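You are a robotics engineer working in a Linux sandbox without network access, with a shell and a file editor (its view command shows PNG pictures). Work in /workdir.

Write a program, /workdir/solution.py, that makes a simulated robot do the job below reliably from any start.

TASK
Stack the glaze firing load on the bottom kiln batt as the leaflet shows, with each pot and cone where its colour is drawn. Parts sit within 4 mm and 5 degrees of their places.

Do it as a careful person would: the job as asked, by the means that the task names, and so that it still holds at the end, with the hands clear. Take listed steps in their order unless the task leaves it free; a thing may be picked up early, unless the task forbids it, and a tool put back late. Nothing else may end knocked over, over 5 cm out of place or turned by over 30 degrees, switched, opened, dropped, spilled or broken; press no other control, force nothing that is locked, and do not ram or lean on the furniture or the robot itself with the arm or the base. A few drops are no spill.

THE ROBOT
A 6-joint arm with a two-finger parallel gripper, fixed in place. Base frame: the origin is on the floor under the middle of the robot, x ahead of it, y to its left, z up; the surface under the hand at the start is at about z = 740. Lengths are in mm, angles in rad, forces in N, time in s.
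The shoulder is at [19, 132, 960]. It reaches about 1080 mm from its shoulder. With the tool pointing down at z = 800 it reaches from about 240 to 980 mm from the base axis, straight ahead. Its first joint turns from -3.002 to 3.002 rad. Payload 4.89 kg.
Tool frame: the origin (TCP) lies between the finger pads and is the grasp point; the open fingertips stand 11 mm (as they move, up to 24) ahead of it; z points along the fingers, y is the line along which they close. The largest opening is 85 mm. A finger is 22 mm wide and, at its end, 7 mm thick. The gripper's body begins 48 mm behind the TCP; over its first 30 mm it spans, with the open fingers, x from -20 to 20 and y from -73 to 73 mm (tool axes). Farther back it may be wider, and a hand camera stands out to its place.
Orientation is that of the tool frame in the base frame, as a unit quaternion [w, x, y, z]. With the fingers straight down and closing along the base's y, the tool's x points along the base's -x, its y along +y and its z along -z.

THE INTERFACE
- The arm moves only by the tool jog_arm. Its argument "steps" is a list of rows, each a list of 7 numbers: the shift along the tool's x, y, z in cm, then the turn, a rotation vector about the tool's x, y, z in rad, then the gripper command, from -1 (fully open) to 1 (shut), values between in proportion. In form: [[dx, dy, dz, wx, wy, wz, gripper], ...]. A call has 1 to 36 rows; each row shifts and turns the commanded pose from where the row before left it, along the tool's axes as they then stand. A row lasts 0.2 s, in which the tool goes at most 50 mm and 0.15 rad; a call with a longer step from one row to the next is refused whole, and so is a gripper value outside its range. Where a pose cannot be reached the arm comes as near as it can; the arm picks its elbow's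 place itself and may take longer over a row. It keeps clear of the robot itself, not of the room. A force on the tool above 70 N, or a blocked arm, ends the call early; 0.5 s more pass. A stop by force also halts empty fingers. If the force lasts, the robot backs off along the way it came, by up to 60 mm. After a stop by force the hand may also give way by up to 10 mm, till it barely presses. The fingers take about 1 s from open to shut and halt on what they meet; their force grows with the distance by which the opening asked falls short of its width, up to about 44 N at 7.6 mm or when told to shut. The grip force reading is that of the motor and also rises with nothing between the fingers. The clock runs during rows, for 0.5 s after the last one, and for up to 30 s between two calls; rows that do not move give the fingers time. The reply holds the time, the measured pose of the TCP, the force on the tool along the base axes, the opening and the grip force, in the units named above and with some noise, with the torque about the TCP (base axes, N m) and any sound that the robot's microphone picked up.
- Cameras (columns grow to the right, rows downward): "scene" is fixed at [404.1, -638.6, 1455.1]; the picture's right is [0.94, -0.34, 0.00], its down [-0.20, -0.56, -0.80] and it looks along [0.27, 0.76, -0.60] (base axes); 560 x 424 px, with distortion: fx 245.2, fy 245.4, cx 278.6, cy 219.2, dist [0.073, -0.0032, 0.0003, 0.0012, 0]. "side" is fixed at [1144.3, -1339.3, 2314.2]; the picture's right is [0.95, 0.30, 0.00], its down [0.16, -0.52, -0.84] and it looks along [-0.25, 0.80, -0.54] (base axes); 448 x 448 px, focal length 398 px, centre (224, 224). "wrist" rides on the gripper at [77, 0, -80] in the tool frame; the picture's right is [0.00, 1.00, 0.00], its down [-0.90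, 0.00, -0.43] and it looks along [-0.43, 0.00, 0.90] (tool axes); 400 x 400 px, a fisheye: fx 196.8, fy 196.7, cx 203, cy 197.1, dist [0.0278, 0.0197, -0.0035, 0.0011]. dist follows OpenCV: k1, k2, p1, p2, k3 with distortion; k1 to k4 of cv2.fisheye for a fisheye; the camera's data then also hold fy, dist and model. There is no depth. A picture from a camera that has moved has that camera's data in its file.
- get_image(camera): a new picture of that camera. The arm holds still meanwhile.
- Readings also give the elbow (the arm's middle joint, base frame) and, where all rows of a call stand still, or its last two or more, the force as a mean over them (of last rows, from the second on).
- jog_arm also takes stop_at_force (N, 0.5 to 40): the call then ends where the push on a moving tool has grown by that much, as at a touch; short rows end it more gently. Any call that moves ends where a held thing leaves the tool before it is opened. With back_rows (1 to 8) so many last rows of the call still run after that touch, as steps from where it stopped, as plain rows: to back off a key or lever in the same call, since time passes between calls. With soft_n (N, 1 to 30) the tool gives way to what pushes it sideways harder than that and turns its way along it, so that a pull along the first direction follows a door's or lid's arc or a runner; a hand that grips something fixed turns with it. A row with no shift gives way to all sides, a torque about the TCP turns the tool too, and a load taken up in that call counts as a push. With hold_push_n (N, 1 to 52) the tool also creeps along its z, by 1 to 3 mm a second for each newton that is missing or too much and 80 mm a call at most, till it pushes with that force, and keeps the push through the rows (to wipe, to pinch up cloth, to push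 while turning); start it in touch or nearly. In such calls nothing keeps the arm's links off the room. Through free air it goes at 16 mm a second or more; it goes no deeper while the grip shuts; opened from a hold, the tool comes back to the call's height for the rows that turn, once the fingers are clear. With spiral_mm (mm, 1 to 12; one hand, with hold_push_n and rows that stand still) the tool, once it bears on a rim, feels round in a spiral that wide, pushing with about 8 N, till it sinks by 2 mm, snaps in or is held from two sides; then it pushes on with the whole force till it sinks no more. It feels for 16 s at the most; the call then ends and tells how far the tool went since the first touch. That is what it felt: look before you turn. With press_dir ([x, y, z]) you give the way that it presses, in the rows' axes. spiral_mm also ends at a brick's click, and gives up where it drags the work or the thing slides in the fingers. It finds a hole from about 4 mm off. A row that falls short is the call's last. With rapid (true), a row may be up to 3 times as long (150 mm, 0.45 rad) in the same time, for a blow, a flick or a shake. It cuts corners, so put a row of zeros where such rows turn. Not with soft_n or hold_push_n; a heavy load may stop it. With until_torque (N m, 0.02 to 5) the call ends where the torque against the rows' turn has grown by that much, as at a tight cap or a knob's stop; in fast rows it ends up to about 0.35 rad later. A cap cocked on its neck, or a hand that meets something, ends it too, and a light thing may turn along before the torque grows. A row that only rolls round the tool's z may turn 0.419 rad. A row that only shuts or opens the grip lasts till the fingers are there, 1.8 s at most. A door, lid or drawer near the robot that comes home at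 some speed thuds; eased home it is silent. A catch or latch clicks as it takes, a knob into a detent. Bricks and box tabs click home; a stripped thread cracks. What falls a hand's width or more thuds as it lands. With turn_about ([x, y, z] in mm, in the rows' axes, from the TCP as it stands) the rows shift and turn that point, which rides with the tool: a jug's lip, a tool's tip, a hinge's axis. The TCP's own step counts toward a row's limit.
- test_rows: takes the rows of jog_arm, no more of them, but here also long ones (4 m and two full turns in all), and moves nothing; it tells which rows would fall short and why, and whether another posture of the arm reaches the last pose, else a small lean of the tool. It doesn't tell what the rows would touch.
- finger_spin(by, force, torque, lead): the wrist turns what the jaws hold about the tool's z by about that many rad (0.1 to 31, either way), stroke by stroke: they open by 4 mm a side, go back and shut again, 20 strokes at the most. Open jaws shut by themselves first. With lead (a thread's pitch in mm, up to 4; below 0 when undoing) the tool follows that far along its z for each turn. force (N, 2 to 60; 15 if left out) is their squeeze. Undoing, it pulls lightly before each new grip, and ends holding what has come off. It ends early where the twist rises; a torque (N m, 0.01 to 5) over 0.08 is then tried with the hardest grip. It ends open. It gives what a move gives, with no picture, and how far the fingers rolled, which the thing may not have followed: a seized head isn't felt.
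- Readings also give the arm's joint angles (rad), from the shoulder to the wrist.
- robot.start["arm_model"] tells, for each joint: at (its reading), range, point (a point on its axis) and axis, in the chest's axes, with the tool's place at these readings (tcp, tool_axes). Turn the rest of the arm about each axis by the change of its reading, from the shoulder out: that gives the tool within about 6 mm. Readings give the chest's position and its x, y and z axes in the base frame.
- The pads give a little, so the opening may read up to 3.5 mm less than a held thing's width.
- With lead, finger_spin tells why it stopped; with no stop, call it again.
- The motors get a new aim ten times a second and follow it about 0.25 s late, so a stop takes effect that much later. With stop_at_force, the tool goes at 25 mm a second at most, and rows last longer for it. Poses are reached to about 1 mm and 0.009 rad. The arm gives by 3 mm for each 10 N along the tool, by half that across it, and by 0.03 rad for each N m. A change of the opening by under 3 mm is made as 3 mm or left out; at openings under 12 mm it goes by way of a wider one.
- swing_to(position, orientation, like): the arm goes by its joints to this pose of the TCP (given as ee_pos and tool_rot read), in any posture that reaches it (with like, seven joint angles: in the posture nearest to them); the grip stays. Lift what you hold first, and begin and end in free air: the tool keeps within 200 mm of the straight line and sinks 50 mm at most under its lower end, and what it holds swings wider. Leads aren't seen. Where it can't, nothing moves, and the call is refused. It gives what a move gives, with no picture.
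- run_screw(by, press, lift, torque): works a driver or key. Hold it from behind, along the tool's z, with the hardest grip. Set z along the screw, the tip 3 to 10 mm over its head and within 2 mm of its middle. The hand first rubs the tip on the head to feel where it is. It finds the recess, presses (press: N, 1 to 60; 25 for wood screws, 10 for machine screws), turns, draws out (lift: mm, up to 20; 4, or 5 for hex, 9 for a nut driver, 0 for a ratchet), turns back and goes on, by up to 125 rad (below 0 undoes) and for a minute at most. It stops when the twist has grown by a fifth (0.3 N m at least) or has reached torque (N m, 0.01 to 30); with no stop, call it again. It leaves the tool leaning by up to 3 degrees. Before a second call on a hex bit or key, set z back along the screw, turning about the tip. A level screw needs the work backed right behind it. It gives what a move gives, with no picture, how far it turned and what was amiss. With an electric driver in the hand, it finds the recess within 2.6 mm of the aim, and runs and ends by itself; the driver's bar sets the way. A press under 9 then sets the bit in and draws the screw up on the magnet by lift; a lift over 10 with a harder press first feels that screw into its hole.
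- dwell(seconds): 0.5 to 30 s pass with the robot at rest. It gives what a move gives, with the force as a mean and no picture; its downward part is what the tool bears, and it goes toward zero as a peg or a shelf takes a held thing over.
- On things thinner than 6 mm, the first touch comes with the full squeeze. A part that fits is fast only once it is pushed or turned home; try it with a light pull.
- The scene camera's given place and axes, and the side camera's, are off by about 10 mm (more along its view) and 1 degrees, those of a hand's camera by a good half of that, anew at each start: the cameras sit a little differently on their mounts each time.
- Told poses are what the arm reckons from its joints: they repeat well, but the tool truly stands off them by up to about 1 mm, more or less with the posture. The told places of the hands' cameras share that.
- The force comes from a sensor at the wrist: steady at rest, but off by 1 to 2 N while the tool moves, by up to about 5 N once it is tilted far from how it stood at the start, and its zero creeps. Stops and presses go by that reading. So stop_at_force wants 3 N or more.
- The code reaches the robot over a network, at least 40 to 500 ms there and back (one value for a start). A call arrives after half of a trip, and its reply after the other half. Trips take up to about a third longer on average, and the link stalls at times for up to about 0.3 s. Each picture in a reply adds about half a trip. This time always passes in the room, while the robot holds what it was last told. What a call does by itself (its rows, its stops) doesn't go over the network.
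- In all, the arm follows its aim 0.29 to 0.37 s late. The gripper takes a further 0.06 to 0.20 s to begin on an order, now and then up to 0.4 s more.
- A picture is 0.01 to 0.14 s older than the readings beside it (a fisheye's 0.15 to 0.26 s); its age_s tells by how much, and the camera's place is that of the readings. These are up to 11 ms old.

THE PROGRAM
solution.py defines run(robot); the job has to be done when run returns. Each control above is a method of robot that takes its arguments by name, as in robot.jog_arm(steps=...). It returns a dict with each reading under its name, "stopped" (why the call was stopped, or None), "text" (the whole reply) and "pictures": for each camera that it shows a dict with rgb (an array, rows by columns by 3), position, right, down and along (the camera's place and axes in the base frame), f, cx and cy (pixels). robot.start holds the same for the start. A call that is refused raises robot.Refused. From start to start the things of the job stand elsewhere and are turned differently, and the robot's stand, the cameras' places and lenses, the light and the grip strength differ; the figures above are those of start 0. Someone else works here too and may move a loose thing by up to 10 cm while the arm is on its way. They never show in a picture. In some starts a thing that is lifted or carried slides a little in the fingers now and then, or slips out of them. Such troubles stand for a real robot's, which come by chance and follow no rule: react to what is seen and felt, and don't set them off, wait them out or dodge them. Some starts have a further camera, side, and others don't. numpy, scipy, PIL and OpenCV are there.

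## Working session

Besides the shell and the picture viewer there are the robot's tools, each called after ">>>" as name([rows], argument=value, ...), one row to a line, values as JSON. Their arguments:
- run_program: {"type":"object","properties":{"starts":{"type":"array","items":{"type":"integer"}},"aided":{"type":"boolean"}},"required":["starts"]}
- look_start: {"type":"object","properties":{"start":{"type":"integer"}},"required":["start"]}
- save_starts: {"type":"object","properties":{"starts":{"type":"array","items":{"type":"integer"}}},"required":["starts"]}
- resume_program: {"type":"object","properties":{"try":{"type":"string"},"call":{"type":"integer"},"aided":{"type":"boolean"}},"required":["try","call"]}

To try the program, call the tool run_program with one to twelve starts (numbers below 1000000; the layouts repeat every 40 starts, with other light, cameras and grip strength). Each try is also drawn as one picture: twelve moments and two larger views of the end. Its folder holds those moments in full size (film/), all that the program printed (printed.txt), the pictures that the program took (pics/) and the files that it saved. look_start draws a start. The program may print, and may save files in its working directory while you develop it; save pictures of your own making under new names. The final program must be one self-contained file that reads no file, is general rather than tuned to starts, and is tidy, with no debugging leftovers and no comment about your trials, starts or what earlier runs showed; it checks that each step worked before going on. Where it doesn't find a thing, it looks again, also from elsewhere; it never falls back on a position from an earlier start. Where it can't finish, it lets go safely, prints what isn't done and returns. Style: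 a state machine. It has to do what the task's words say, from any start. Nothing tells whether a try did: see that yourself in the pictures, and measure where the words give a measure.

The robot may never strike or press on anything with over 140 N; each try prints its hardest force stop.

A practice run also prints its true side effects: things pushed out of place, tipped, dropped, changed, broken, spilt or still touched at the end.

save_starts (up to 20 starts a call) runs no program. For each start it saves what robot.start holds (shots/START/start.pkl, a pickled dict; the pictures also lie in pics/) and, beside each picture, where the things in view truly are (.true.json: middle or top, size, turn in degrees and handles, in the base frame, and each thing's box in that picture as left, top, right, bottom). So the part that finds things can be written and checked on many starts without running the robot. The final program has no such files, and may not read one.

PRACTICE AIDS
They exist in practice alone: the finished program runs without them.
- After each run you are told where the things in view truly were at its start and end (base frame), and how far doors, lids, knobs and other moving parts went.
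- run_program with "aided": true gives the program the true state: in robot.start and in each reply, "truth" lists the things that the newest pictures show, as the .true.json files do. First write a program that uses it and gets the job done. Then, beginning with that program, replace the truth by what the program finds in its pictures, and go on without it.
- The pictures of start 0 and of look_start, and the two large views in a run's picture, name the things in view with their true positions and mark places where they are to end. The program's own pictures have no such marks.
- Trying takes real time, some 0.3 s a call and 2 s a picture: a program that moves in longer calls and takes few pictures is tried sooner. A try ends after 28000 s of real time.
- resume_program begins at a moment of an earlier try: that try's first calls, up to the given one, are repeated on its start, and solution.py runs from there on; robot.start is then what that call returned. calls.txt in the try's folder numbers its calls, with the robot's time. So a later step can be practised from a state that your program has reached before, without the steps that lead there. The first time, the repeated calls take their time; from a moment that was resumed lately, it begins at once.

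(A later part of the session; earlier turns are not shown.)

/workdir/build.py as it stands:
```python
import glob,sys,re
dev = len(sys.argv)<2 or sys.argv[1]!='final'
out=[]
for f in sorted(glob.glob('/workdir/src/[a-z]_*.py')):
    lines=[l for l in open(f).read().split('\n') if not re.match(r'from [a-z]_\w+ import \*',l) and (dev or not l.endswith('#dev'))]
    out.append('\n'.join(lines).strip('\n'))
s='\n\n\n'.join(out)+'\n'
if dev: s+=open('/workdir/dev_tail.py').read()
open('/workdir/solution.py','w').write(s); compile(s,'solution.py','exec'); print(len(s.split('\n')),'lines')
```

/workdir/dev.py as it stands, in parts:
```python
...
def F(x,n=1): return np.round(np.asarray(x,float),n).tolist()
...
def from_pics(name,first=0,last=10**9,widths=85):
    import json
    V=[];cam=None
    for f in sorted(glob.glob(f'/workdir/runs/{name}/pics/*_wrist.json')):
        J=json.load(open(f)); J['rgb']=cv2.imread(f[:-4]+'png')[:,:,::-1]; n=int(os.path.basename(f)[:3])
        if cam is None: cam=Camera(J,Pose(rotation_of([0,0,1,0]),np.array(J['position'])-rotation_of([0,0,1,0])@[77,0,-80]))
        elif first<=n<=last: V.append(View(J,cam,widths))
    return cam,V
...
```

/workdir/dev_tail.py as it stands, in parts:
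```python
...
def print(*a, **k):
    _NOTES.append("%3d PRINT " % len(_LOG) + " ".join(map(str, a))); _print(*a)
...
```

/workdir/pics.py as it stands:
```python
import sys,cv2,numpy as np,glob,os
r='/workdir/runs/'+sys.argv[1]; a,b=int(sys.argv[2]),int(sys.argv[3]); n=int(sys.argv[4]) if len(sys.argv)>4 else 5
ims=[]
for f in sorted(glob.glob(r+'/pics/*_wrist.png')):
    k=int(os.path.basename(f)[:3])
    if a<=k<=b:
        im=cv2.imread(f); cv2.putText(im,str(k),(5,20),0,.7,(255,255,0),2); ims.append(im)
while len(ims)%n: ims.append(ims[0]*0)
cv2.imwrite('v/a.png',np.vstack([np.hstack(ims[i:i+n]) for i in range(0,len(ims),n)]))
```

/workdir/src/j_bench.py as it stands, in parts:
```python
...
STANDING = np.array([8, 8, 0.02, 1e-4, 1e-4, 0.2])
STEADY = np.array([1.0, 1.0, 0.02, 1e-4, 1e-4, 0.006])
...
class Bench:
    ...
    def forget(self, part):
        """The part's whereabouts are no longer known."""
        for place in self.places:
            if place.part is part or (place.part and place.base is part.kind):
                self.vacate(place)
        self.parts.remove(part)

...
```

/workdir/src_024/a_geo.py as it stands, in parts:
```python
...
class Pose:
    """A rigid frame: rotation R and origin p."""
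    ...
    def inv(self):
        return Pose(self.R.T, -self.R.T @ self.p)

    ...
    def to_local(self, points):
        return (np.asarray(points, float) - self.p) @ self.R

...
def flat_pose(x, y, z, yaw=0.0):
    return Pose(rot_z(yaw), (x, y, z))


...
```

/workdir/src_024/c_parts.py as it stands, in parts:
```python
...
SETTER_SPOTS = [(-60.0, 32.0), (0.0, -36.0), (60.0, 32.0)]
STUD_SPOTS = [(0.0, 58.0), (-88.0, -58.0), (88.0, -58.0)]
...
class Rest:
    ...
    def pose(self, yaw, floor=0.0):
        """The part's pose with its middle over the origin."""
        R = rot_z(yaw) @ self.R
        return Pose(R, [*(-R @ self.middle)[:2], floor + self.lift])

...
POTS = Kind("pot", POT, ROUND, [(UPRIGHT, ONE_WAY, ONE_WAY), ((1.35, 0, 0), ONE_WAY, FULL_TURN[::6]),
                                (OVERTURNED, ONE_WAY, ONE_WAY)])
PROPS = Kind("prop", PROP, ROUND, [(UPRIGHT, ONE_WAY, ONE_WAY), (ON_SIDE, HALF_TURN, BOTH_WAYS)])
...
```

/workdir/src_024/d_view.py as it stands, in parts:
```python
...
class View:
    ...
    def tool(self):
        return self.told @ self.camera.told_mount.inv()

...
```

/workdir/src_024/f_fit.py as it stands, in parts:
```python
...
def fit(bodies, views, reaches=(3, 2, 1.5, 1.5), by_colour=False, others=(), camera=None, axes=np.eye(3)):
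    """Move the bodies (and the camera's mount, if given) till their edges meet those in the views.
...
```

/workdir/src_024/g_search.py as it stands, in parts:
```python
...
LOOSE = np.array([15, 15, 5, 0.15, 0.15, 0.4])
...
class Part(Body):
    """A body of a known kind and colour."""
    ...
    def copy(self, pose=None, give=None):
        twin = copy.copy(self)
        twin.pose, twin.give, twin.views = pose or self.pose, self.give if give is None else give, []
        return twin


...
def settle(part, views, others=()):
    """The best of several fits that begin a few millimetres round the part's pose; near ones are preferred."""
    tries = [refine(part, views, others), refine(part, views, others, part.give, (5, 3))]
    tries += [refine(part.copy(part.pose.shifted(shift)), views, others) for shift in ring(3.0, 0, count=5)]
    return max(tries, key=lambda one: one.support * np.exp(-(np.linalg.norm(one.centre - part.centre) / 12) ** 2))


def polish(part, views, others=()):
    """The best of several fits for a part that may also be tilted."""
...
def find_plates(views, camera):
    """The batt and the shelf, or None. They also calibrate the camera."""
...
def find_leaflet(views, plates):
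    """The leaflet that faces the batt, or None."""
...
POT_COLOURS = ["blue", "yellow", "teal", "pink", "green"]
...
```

View /workdir/v/a.png

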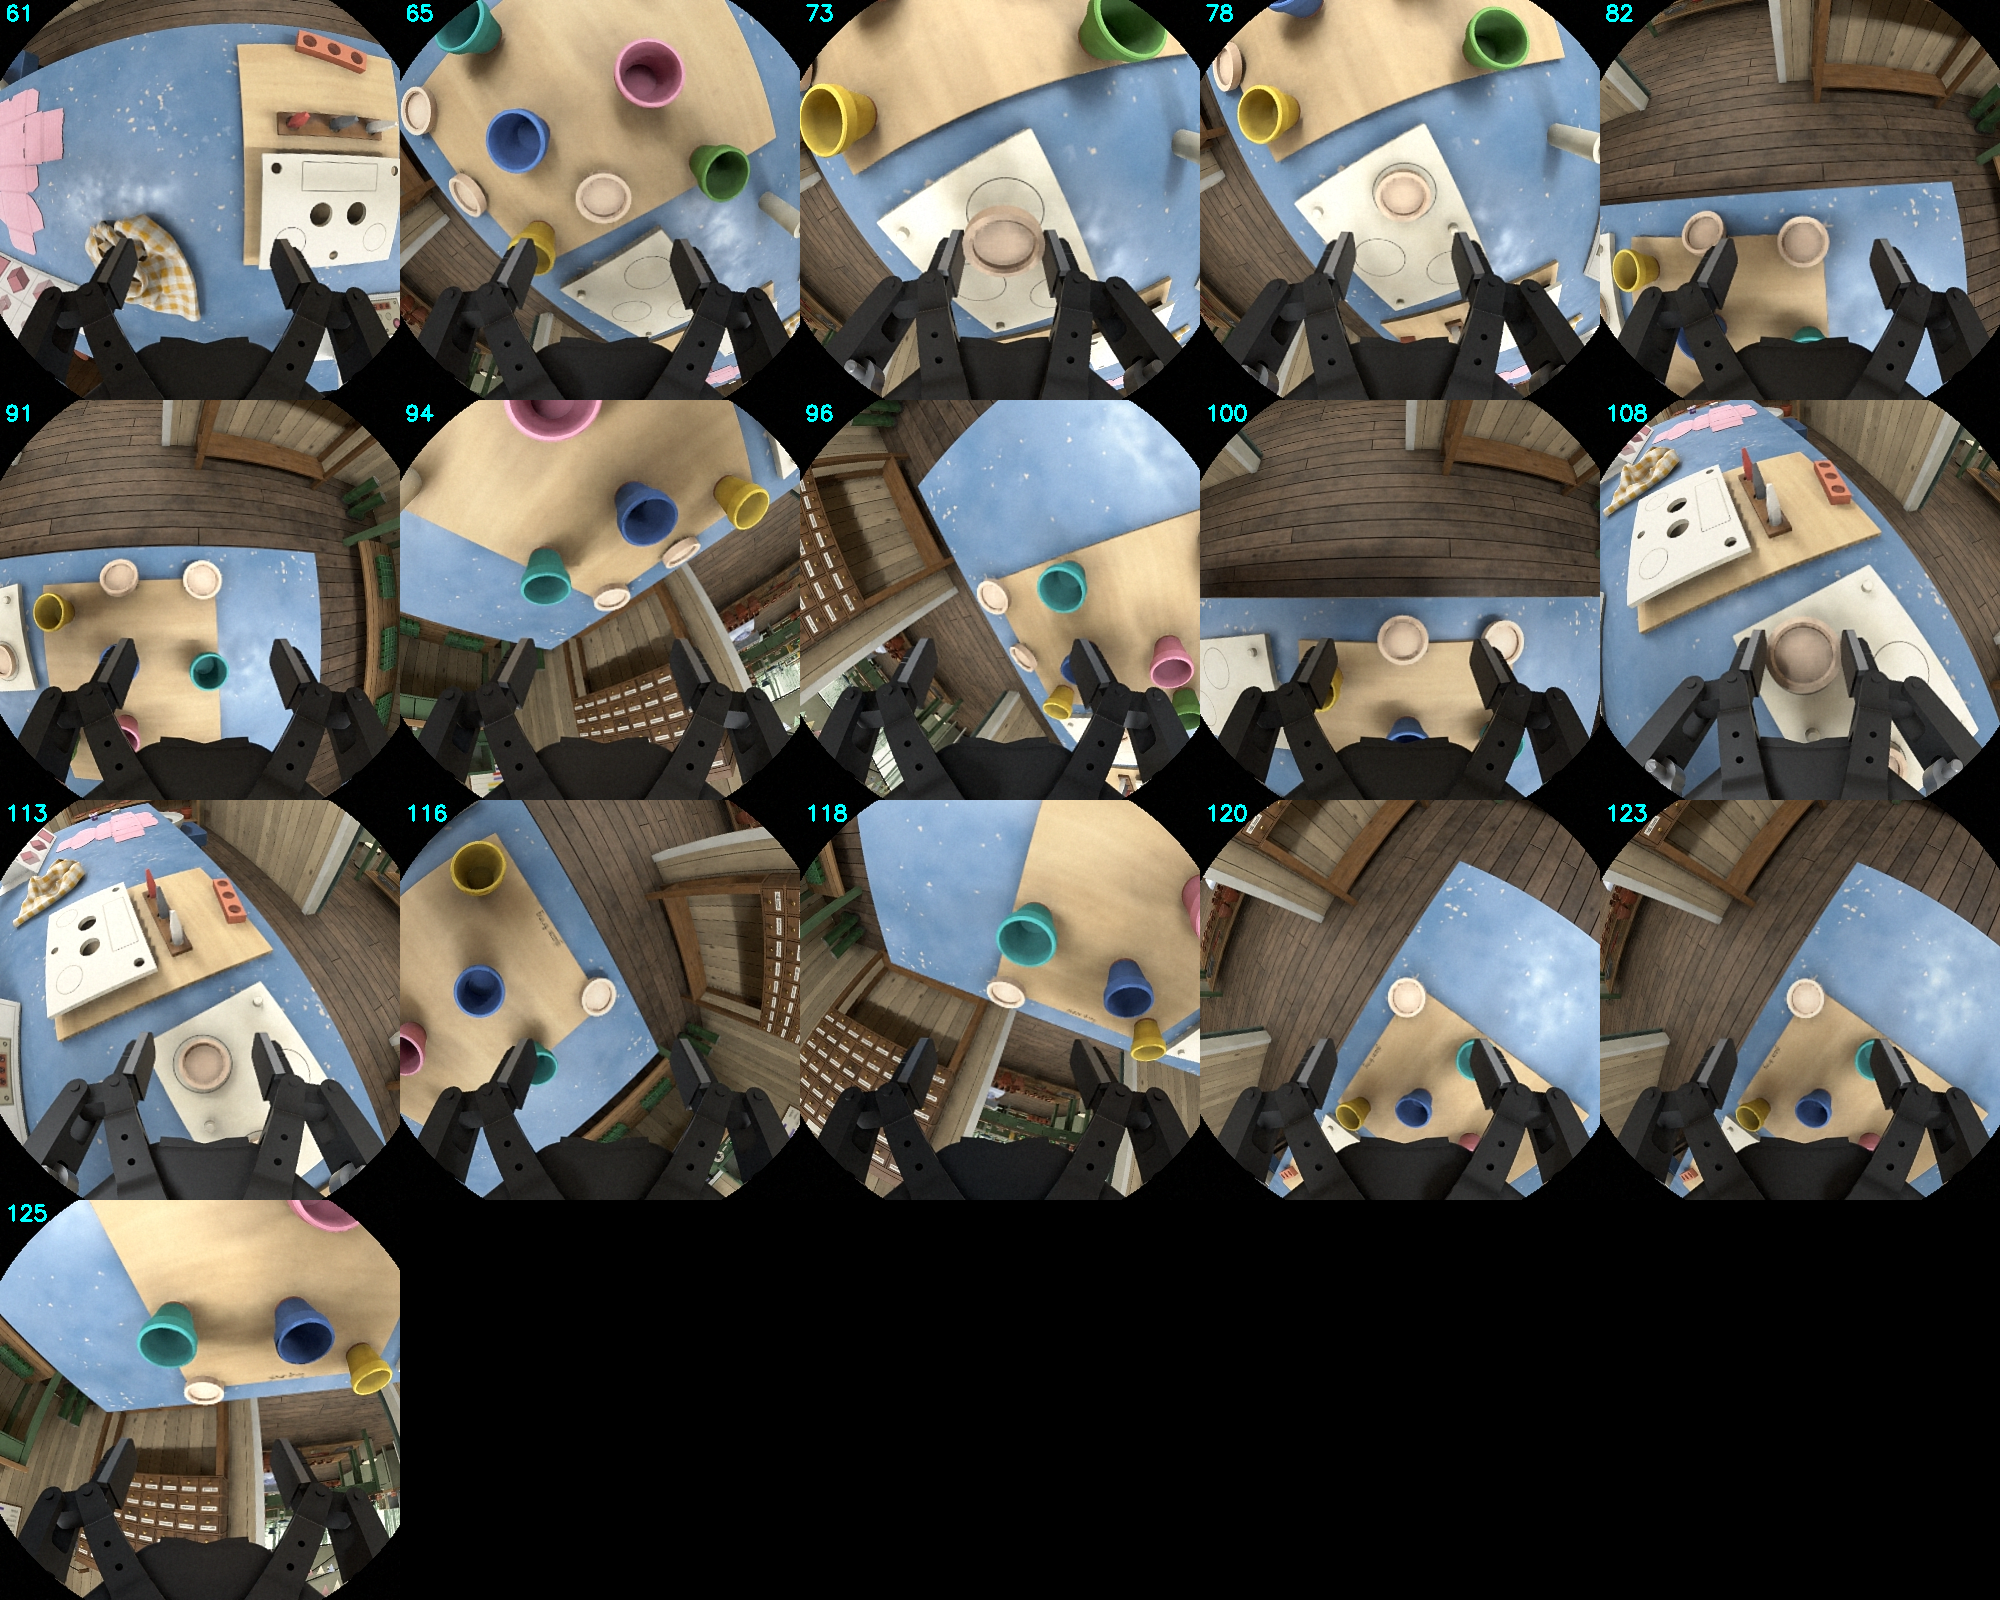

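```bash
cd /workdir; ls runs/024_start2020/pics | grep wrist.png | tr '\n' ' ' | sed 's/_wrist.png//g'; python pics.py 024_start2020 112 222 6
```

```text
000 004 006 009 012 014 017 020 023 025 028 030 033 035 038 040 043 045 048 050 053 056 059 062 070 075 078 086 091 094 102 106 109 114 117 119 122 130 134 137 144 149 151 159 163 166 175 178 180 182 190 192 197 199 207 209 213 216 218 221 224 226 228 231 233 235 238 240 242 244 246 248 
```

View /workdir/v/a.png

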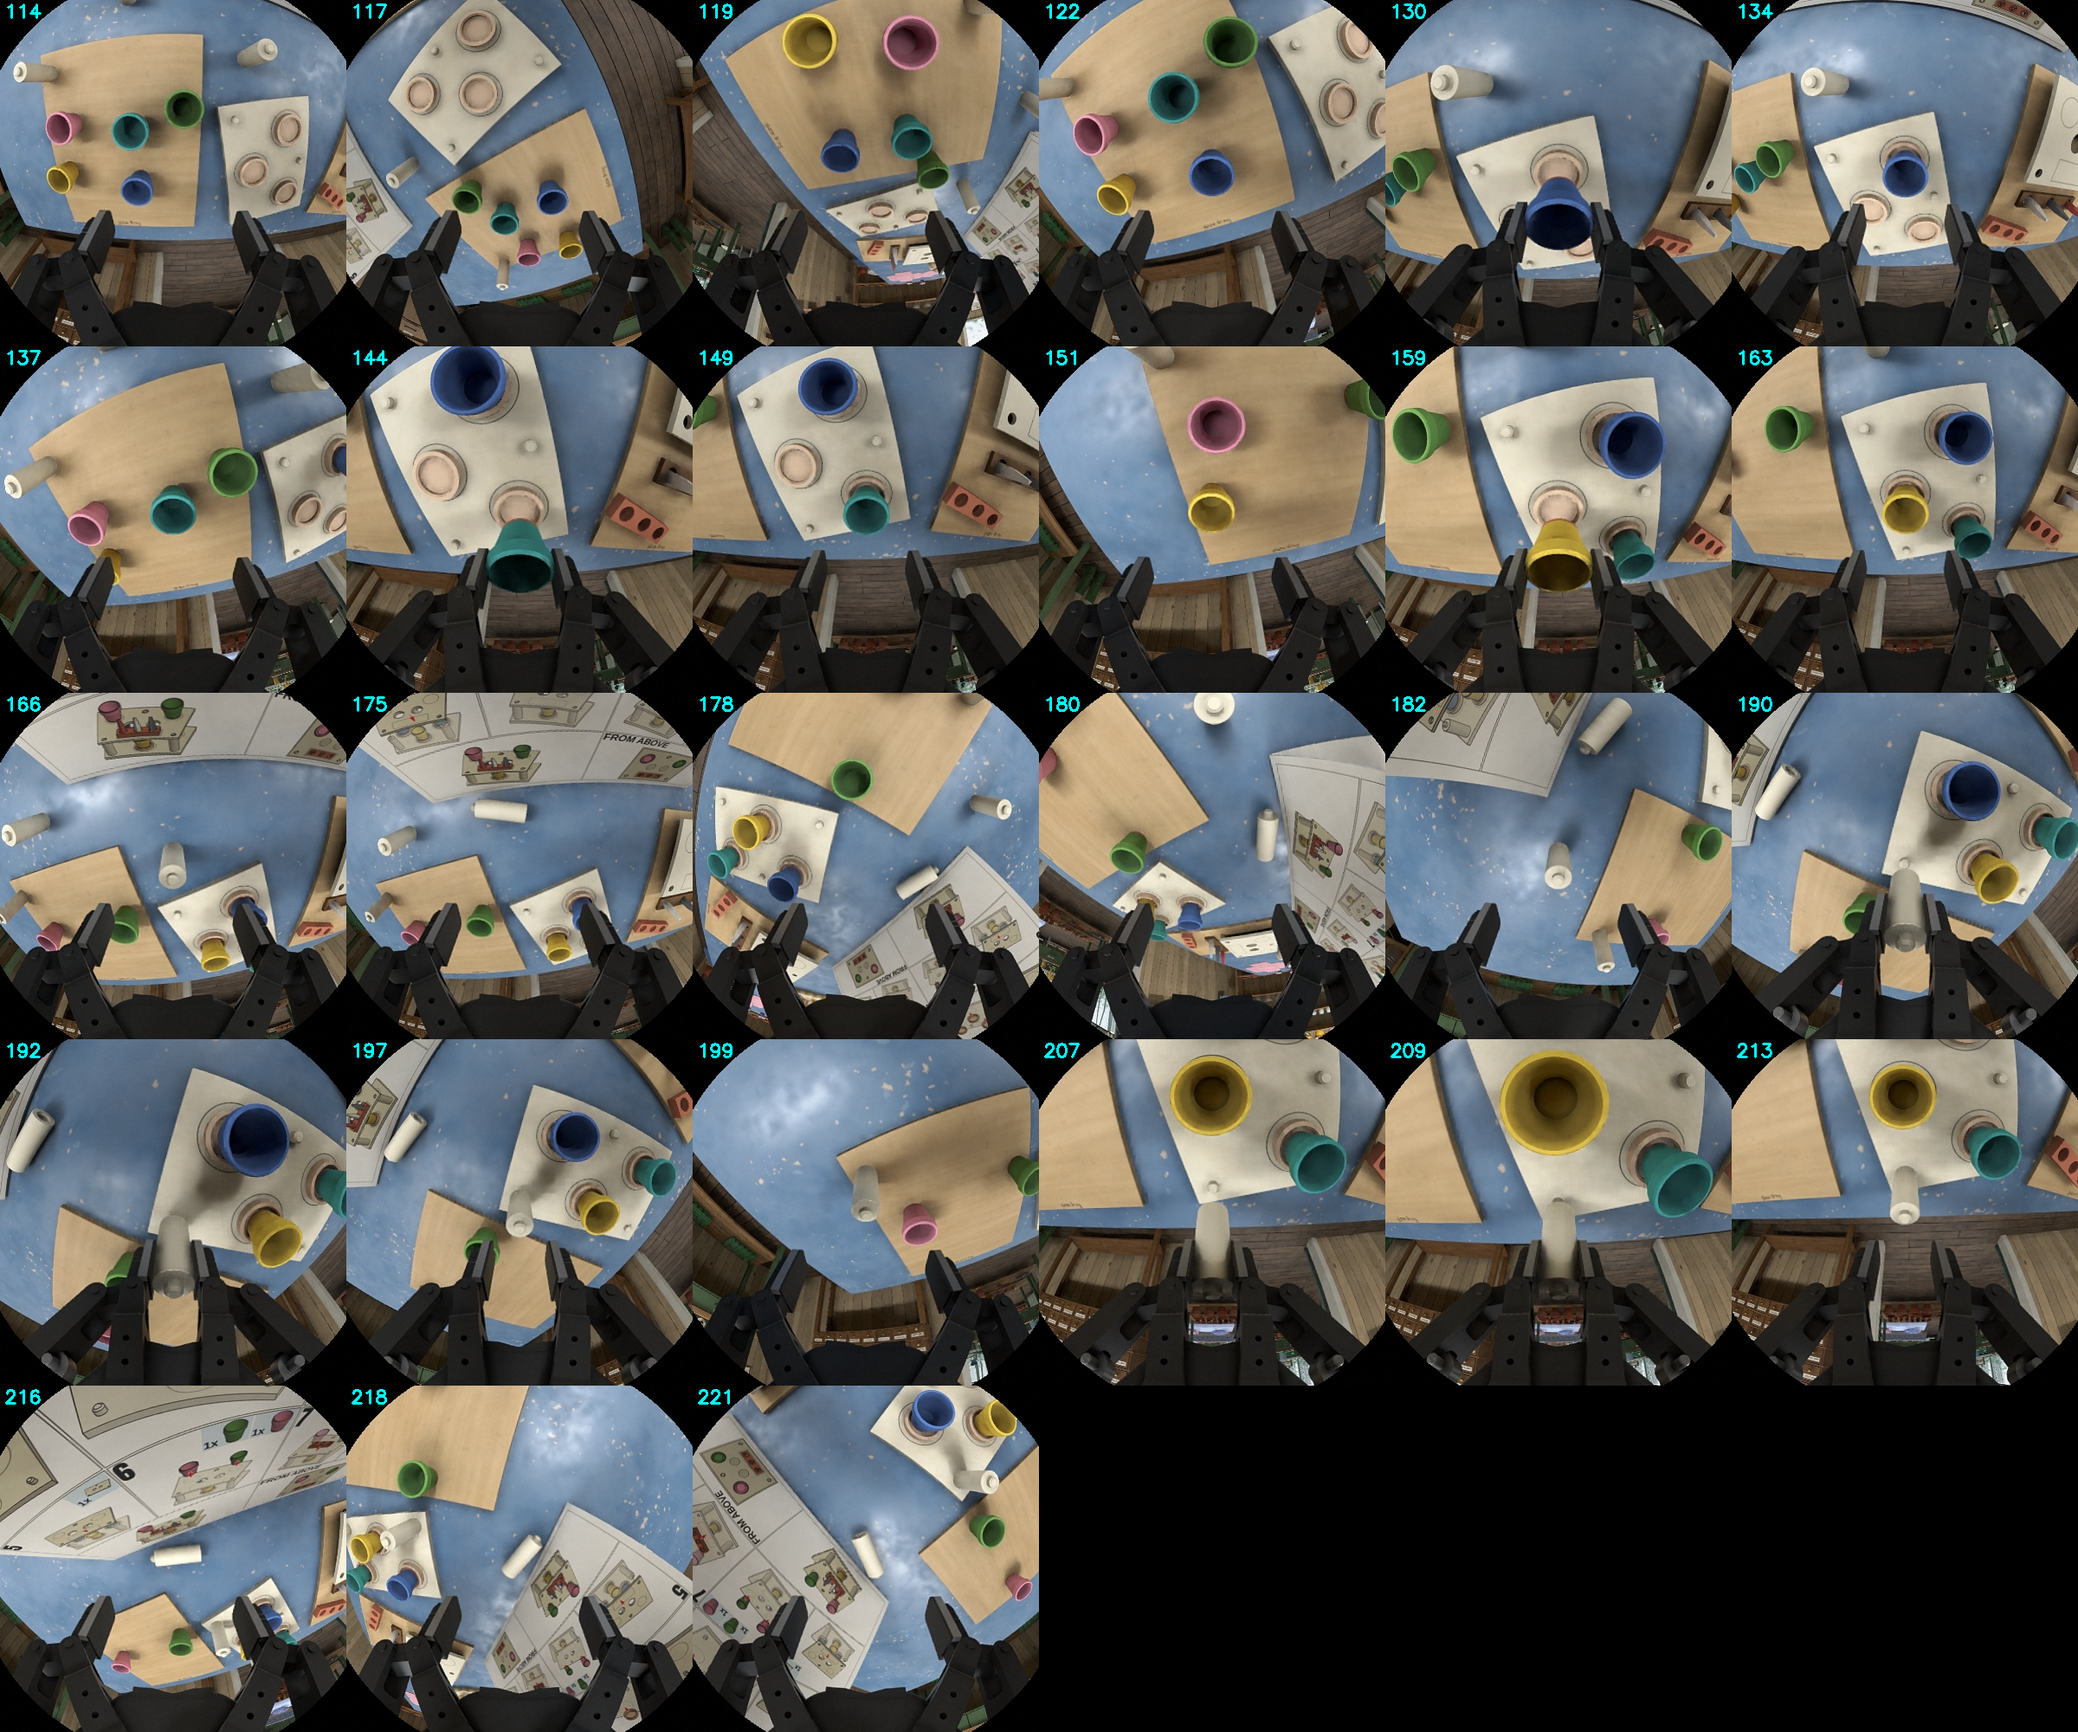

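```bash
cd /workdir; export OMP_NUM_THREADS=1 OPENBLAS_NUM_THREADS=1; cat > t_2025.py <<'E'
from dev import *
import json
name='024_start2025'
cam,V=from_pics(name)
nums=[int(os.path.basename(f)[:3]) for f in sorted(glob.glob(f'runs/{name}/pics/*_wrist.json'))][1:]
N=dict(zip(nums,V))
P=find_plates(V[:6],cam); cam.calibrated=True
for v in V: v.forget()
L=find_leaflet(V[:6],P)
fit(P,V[:22],(4,3,2,1.5,1.5),others=[L],camera=cam)
for v in V: v.forget()
print([dev_f for dev_f in map(lambda p:(F(p.pose.p),F(np.degrees(p.pose.yaw))),P)], F(L.pose.p), F(np.degrees(L.pose.yaw)))
batt,shelf=P
load=[Part(POTS,c,batt.pose@flat_pose(*s,17),STANDING) for c,s in zip(POT_COLOURS,SETTER_SPOTS)]
props=[Part(PROPS,'white',batt.pose@flat_pose(*s,12),STANDING) for s in STUD_SPOTS]
ins=[N[k] for k in (214,216,218)]
b=settle(batt.copy(give=STEADY),ins,load+props+[L]); print('batt',F((batt.pose.inv()@b.pose).p),b.support,b.seen)
for p in props:
    s=settle(p,ins,[q for q in load+props if q is not p]); print('prop',F(batt.pose.to_local(s.pose.p)-batt.pose.to_local(p.pose.p)),round(s.support,2))
for k,w in ((228,31),(230,31),(238,43),(240,85),(249,43),(251,85),(259,85)):
    v=N[k]; v.opening=w; v.forget()
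    if w>40:
        sh=settle(shelf.copy(batt.pose@flat_pose(0,0,77.5),STANDING),[v],[L])
        b=settle(batt.copy(give=STEADY),[v],[sh]+load+props+[L])
        d=batt.pose.inv()@sh.pose; e=batt.pose.inv()@b.pose
        print(k,'shelf',F(d.p),F(np.degrees(d.yaw)),round(sh.support,2),'batt',F(e.p),F(np.degrees(e.yaw)),round(b.support,2),b.seen)
    else:
        sh=shelf.copy(Pose(batt.pose.R,v.tool.p+[0,0,-0])); 
        b=settle(batt.copy(give=STEADY),[v],[sh]+load+props+[L]); e=batt.pose.inv()@b.pose
        print(k,'tool',F(batt.pose.to_local(v.tool.p)),'batt',F(e.p),round(b.support,2),b.seen)
sh=polish(shelf.copy(batt.pose@flat_pose(0,0,77.5),LOOSE),[N[k] for k in (251,254,257)],[L]); d=batt.pose.inv()@sh.pose
print('seek',F(d.p),F(np.degrees(d.yaw)),F(np.degrees(d.tilt)),sh.support)
E
python t_2025.py; grep -h "== CHECK" -A2 runs/02[013]_*/notes.txt | grep -A1 "track batt" | grep -v "^--" | paste - - | awk '{ if ($NF>250) print }' | cut -c1-150 | head -40
```

```text
[([750.1, 164.9, 740.0], 98.9), ([712.9, 468.3, 769.4], 86.2)] [555.0, 113.0, 743.5] 98.5
batt [0.1, 0.1, -0.0] 0.8317629569121595 611
prop [0.5, 0.5, 0.0] 0.55
prop [0.3, 0.7, 0.0] 0.62
prop [0.2, 0.5, 0.0] 0.57
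228 tool [1.1, 2.3, 133.0] batt [0.0, 0.0, 0.0] 0.0 0
230 tool [-1.1, 4.2, 108.3] batt [0.0, 0.0, 0.0] 0.0 0
238 shelf [-0.2, 1.3, 77.5] -0.1 0.63 batt [0.0, 0.1, -0.0] 0.1 0.94 46
240 shelf [-0.3, 1.4, 77.5] -0.0 0.61 batt [0.0, -0.2, -0.0] 0.0 0.91 44
249 shelf [-1.5, -0.5, 77.5] 0.1 0.26 batt [-0.2, 0.1, -0.0] 0.0 0.83 46
251 shelf [0.4, -1.6, 77.5] -0.2 0.48 batt [-0.1, -0.4, -0.0] 0.0 0.8 98
259 shelf [0.7, 0.5, 77.5] -0.6 0.32 batt [-0.0, 0.7, 0.0] -0.5 0.97 44
seek [0.8, 0.8, 83.5] -0.7 4.2 0.8522798954570774
196 1042 track batt <0.2 -1.9 0.0 y-0.1 t0.0> 0.93 44	196 1042 check <1.0 0.6 0.0 y-0.0 t0.0> 0.63 330
212 1084 track batt <0.1 0.1 -0.0 y0.1 t0.0> 0.92 95	212 1084 check <-0.9 0.2 0.0 y-0.2 t0.0> 0.70 447
192 1009 track batt <0.0 0.0 0.0 y-0.0 t0.0> 0.00 0	192 1009 check <0.0 0.8 0.0 y-0.0 t0.0> 0.71 376
219 1205 track batt <-0.0 0.1 -0.0 y0.1 t0.0> 0.94 96	219 1205 check <-0.5 0.5 0.0 y-0.1 t0.0> 0.66 410
245 1127 track batt <-0.1 0.0 -0.0 y0.2 t0.0> 0.77 96	245 1127 check <-0.0 0.4 0.0 y-0.1 t0.0> 0.69 454
191 1008 track batt <-0.0 0.3 -0.0 y0.0 t0.0> 0.95 46	191 1009 check <-0.2 -0.8 0.0 y-0.1 t0.0> 0.75 338
195 1020 track batt <-0.2 -0.1 -0.0 y-0.1 t0.0> 0.93 96	195 1020 check <0.1 0.8 0.0 y0.2 t0.0> 0.69 408
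199 1031 track batt <-0.1 -0.0 -0.0 y0.0 t0.0> 0.96 46	199 1031 check <-1.0 -0.6 0.0 y-0.0 t0.0> 0.66 399
210  929 track batt <0.1 -0.9 -0.0 y0.1 t0.0> 0.95 96	210  929 check <1.3 1.0 0.0 y-0.1 t0.0> 0.65 446
197  823 track batt <0.1 -0.0 -0.0 y-0.2 t0.0> 0.95 47	197  823 check <-0.2 0.6 0.0 y-0.1 t0.0> 0.65 441
199  921 track batt <0.2 -0.5 0.0 y-0.3 t0.0> 0.95 46	199  921 check <0.2 0.6 0.0 y0.0 t0.0> 0.51 362
195  820 track batt <0.3 0.2 -0.0 y0.1 t0.0> 0.94 46	195  820 check <-0.2 -0.8 0.0 y0.2 t0.0> 0.66 345
197  849 track batt <-0.1 0.2 -0.0 y0.1 t0.0> 0.97 46	197  850 check <0.1 -0.6 0.0 y0.3 t0.0> 0.72 412
197  823 track batt <0.1 -3.2 -0.0 y-0.2 t0.0> 0.88 45	197  823 check <-0.1 0.7 0.0 y0.1 t0.0> 0.57 361
196  823 track batt <0.1 -0.4 -0.0 y0.2 t0.0> 0.94 48	196  823 check <-0.3 1.5 0.0 y-0.0 t0.0> 0.63 442
205  896 track batt <0.1 -0.1 -0.0 y-0.1 t0.0> 0.96 46	205  896 check <0.5 0.5 0.0 y0.1 t0.0> 0.69 355
205 1271 track batt <0.0 -0.1 -0.0 y-0.1 t0.0> 0.93 96	205 1271 check <-0.5 0.9 0.0 y-0.1 t0.0> 0.75 450
202 1419 track batt <0.0 0.6 -0.0 y-0.0 t0.0> 0.95 46	202 1419 check <0.6 -1.1 0.0 y0.3 t0.0> 0.74 348
216 1457 track batt <-0.0 -0.0 -0.0 y-0.1 t0.0> 0.92 96	216 1457 check <0.6 -0.4 0.0 y0.2 t0.0> 0.71 436
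212 1477 track batt <0.4 -0.1 -0.0 y0.2 t0.0> 0.93 96	212 1477 check <-0.7 -0.9 0.0 y0.2 t0.0> 0.69 416
209 1301 track batt <-0.1 0.5 -0.0 y-0.2 t0.0> 0.94 46	209 1302 check <-0.7 -0.9 0.0 y-0.0 t0.0> 0.74 338
211 1453 track batt <0.0 0.0 -0.0 y-0.1 t0.0> 0.96 46	211 1453 check <-0.2 0.2 0.0 y0.1 t0.0> 0.59 404
198 1386 track batt <-0.0 0.3 -0.0 y0.1 t0.0> 0.94 46	198 1386 check <-0.5 0.4 0.0 y-0.1 t0.0> 0.71 371
206 1546 track batt <-0.2 -0.1 -0.0 y-0.2 t0.0> 0.92 47	206 1546 check <0.2 0.2 0.0 y0.2 t0.0> 0.69 415
```

```bash
cd /workdir; cat t_odd.py; cat inject.py | head -60; cat res.sh; for k in batt shelf holder; do echo $k; grep -h "track $k" runs/02[013]_*/notes.txt | awk '{n=$NF; b=(n<40?0:n<70?40:n<120?70:n<200?120:200); gsub("<","",$5); d=sqrt($5*$5+$6*$6); c[b]++; if(d>1.5) e[b]++; if(d>m[b])m[b]=d} END{for(b in c) print b,c[b],e[b]+0,m[b]}' | sort -n; done
```

```text
import pickle,glob,sys,re,os
for r in sys.argv[1:]:
    if not os.path.exists(r+'/log.pkl'): continue
    L=pickle.load(open(r+'/log.pkl','rb'))[1]; out=[]
    for i,(n,k,o) in enumerate(L):
        for l in o.get('text','').split('\n'):
            if re.search('leant|blocked|out of reach|heard|left the tool',l): out.append((i+1,l[:170]))
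    print(r,len(out))
    for x in out[:8]: print('    ',*x)

_carry = Job.carry; _PLAN = None
def _dropping(job):
    global _PLAN
    if _PLAN is None:
        rng = np.random.RandomState(int(job.arm.robot.start["pictures"]["wrist"]["rgb"].astype(int).sum()) % 2**31)
        _PLAN = {k: [rng.randint(n), rng.uniform(30, 70)] for k, n, p in INJECT if rng.rand() < p}; _print("inject", _PLAN)
    name = job.move.part.kind.name
    if name in _PLAN and job.move.place:
        _PLAN[name][0] -= 1
        if _PLAN[name][0] < 0:
            h = _PLAN.pop(name)[1]; arm = job.arm; o = arm.opening; note("INJECT", name, h)
            arm.line(job.move.tool.shifted(h * UP)); arm.set_opening(job.move.grip.width + 8); arm.jog([arm.tool], 3); arm.set_opening(o)
    return _carry(job)
Job.carry = _dropping
#!/bin/sh
# res.sh NAME CALL [extra file]: dev build that goes on from a saved state
cd /workdir && python build.py && echo "R_NAME, R_CALL = '$1', $2" >> solution.py && cat resume_tail.py >> solution.py && [ -n "$3" ] && cat $3 >> solution.py; true
batt
0 3 0 
40 42 4 3.20156
70 44 3 2.00998
120 195 0 1.07703
200 329 1 1.7
shelf
120 5 0 1.28062
200 208 0 1.3
holder
40 18 0 1.14018
70 37 0 1.06301
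120 148 4 3.86264
200 3 0 1.04403
```

```bash
cd /workdir; grep -h -A5 "plan step 2" runs/020_start1095/notes.txt | grep -v "==" | cut -c1-200; echo; grep -h "plan step 2" runs/0[12]*/notes.txt | sed 's/.*> //' | awk '{print $2,$3,$4,$5,$6}' | sort | uniq -c | sort -k6 -k5; grep -l "setter has left\|on the setter" runs/*/notes.txt; grep -h "PRINT" runs/01[5-9]*/notes.txt runs/02*/notes.txt | sed 's/.*PRINT //' | sed 's/step [0-9].*//' | cut -c1-70| sort | uniq -c | sort -rn | head -30
```

```text
 46  252 plan step 2: white setter at [-60.0, 32.0] on the batt <878.1 -146.3 749.0 y81.8 t0.0> 0.64 (2.00 None 0.00 7.00 0.00 [-0.34 1.03 0.97 2.00 1.57 0.59])
 48  291 locate [-0.24 -0.40 0.00] 0.80 0.96 94 (0.96 0.98 0.97 0.68 0.97 0.86)
 51  305 gripped <-0.5 0.5 -0.0 y0.0 t0.1> [-0.20 0.00 0.60] 50.50 18.30
--
 59  347 plan step 2: white setter at [0.0, -36.0] on the batt <1001.6 -226.1 748.9 y89.6 t20.2> 5.63 (2.00 None 0.00 -7.00 -0.87 [-0.48 1.23 0.74 2.33 1.16 2.50])
 59  348 plan step 2: white setter at [60.0, 32.0] on the batt <1001.6 -226.1 748.9 y89.6 t20.2> 5.47 (2.00 None 0.00 -7.00 -0.87 [-0.48 1.23 0.74 2.33 1.16 2.50])
 59  348 plan step 2: white setter at [0.0, -36.0] on the batt <989.9 -335.1 749.0 y49.9 t0.0> 3.81 (2.00 None 0.00 0.00 -0.70 [-0.54 1.23 0.89 2.78 1.34 2.86])
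 61  359 locate [-0.58 -0.05 -0.00] 0.79 0.92 72 (0.96)
 64  372 gripped <-0.5 -0.8 -0.8 y0.1 t0.2> [0.20 -0.90 -0.60] 50.00 18.20
--
 72  414 plan step 2: white setter at [60.0, 32.0] on the batt <1001.6 -226.1 748.9 y89.6 t20.2> 5.58 (2.00 None 0.00 -7.00 -0.87 [-0.48 1.23 0.74 2.33 1.16 2.50])
 74  421 locate [-0.70 -0.69 -0.09] 0.80 0.96 88 (0.97)
 77  434 gripped <0.3 0.5 0.1 y-0.0 t0.4> [-0.80 -0.90 -0.30] 48.50 18.80

      6 (2.00 None 0.00 7.00 -0.14
     29 (2.00 None 0.00 7.00 -0.28
      9 (2.00 None 0.00 7.00 -0.42
     16 (2.00 None 0.00 7.00 -0.56
     11 (2.00 None 0.00 0.00 -0.70
      6 (2.00 None 0.00 7.00 -0.70
      3 (2.00 None 0.00 -7.00 -0.87
      4 (2.00 None 0.00 7.00 -0.87
      4 (4.50 None 0.00 7.00 -0.87
     90 (2.00 None 0.00 7.00 0.00
     59 (2.00 None 0.00 7.00 0.14
     34 (2.00 None 0.00 7.00 0.28
     11 (2.00 None 0.00 7.00 0.42
      1 ((0 0.00) 0.00) [0.21 0.48
      1 ((0 0.00) 0.00) [0.37 0.50
      6 (2.00 None 0.00 7.00 0.56
      1 ((0 0.00) 0.00) [0.51 0.65
      1 (2.00 None 0.00 0.00 0.70
      1 ((0 0.14) 0.00) [-0.04 0.89
      1 ((0 0.14) 0.00) [-0.04 0.90
      1 ((0 0.00) 0.00) [-0.32 0.93
      1 ((0 0.00) 0.00) [-0.12 0.97
      1 ((0 0.00) 0.00) [-0.32 0.98
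      1 ((0 0.14) 0.00) [-0.37 1.04
      1 ((0 0.00) 0.00) [-0.57 1.04
      1 ((0 -0.28) 0.00) [-0.48 1.05
      1 ((0 0.00) 0.00) [-0.25 1.06
      1 ((0 0.00) 0.00) [-0.31 1.06
      1 ((0 0.00) 0.00) [-0.21 1.07
      1 ((0 0.14) 0.00) [-0.32 1.07
      1 ((0 0.28) 0.00) [-0.26 1.08
      1 ((0 0.14) 0.00) [-0.29 1.09
      1 ((0 0.28) 0.00) [-0.39 1.09
      1 ((0 0.00) 0.00) [-0.46 1.09
      1 ((0 0.28) 0.00) [-0.41 1.10
      1 ((0 0.00) 0.00) [0.38 1.10
      1 ((0 -0.28) 0.00) [-0.49 1.11
      1 ((0 -0.42) 0.00) [-0.65 1.11
      1 ((0 0.14) 0.00) [-0.41 1.12
      1 ((0 0.14) 0.00) [-0.48 1.12
      1 ((0 -0.56) 0.00) [-0.36 1.13
      1 ((0 0.28) 0.00) [-0.12 1.14
      1 ((0 0.28) 0.00) [-0.39 1.14
      1 ((0 0.28) 0.00) [-0.54 1.14
      1 ((0 -0.42) 0.00) [-0.62 1.14
      1 ((0 0.14) 0.00) [-0.20 1.16
      1 ((0 0.42) 0.00) [0.59 1.17
      1 ((0 0.42) 0.00) [-0.32 1.21
      1 ((0 0.42) 0.00) [0.36 1.21
      1 ((0 0.42) 0.00) [0.37 1.21
      1 ((0 -0.56) 0.00) [-0.54 1.23
runs/011_start27/notes.txt
runs/014_start102/notes.txt
runs/014_start63/notes.txt
runs/015_start16/notes.txt
runs/019_start1040/notes.txt
runs/019_start1043/notes.txt
     49 The load is stacked.
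     39 choose: there is no grip for 
     36 Not done: 
     16 seek: the arm fell short of a pose
     16 locate: there is no clear way
     14 carry: the cone has left the fingers
     12 seek: there is no place to look from
      8 pick: the fingers shut to 8 mm on the cone
      6 carry: the pot has left the fingers
      5 pick: the fingers shut to 39 mm on the pot
      4 pick: the fingers shut to 6 mm on the cone
      4 pick: stopped in row 4: the held thing left the tool; the commanded po
      3 pick: the fingers shut to 7 mm on the cone
      3 pick: the fingers shut to 44 mm on the setter
      3 carry: the shelf has left the fingers
      3 carry: the prop has left the fingers
      3 carry: stopped in row 1: the held thing left the tool; the commanded p
      2 pick: the hand didn't get down to the cone freely
      2 pick: stopped in row 1: the held thing left the tool; the commanded po
      1 survey: the arm fell short of a pose
      1 place: the cone has left the fingers
      1 place: the cone doesn't go home
      1 pick: the holder has left the fingers
      1 pick: the hand didn't get down to the setter freely
      1 pick: the hand didn't get down to the pot freely
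      1 pick: the hand didn't get down to the pot
      1 pick: the fingers shut to 4 mm on the cone
      1 overview: the leaflet wasn't found
```

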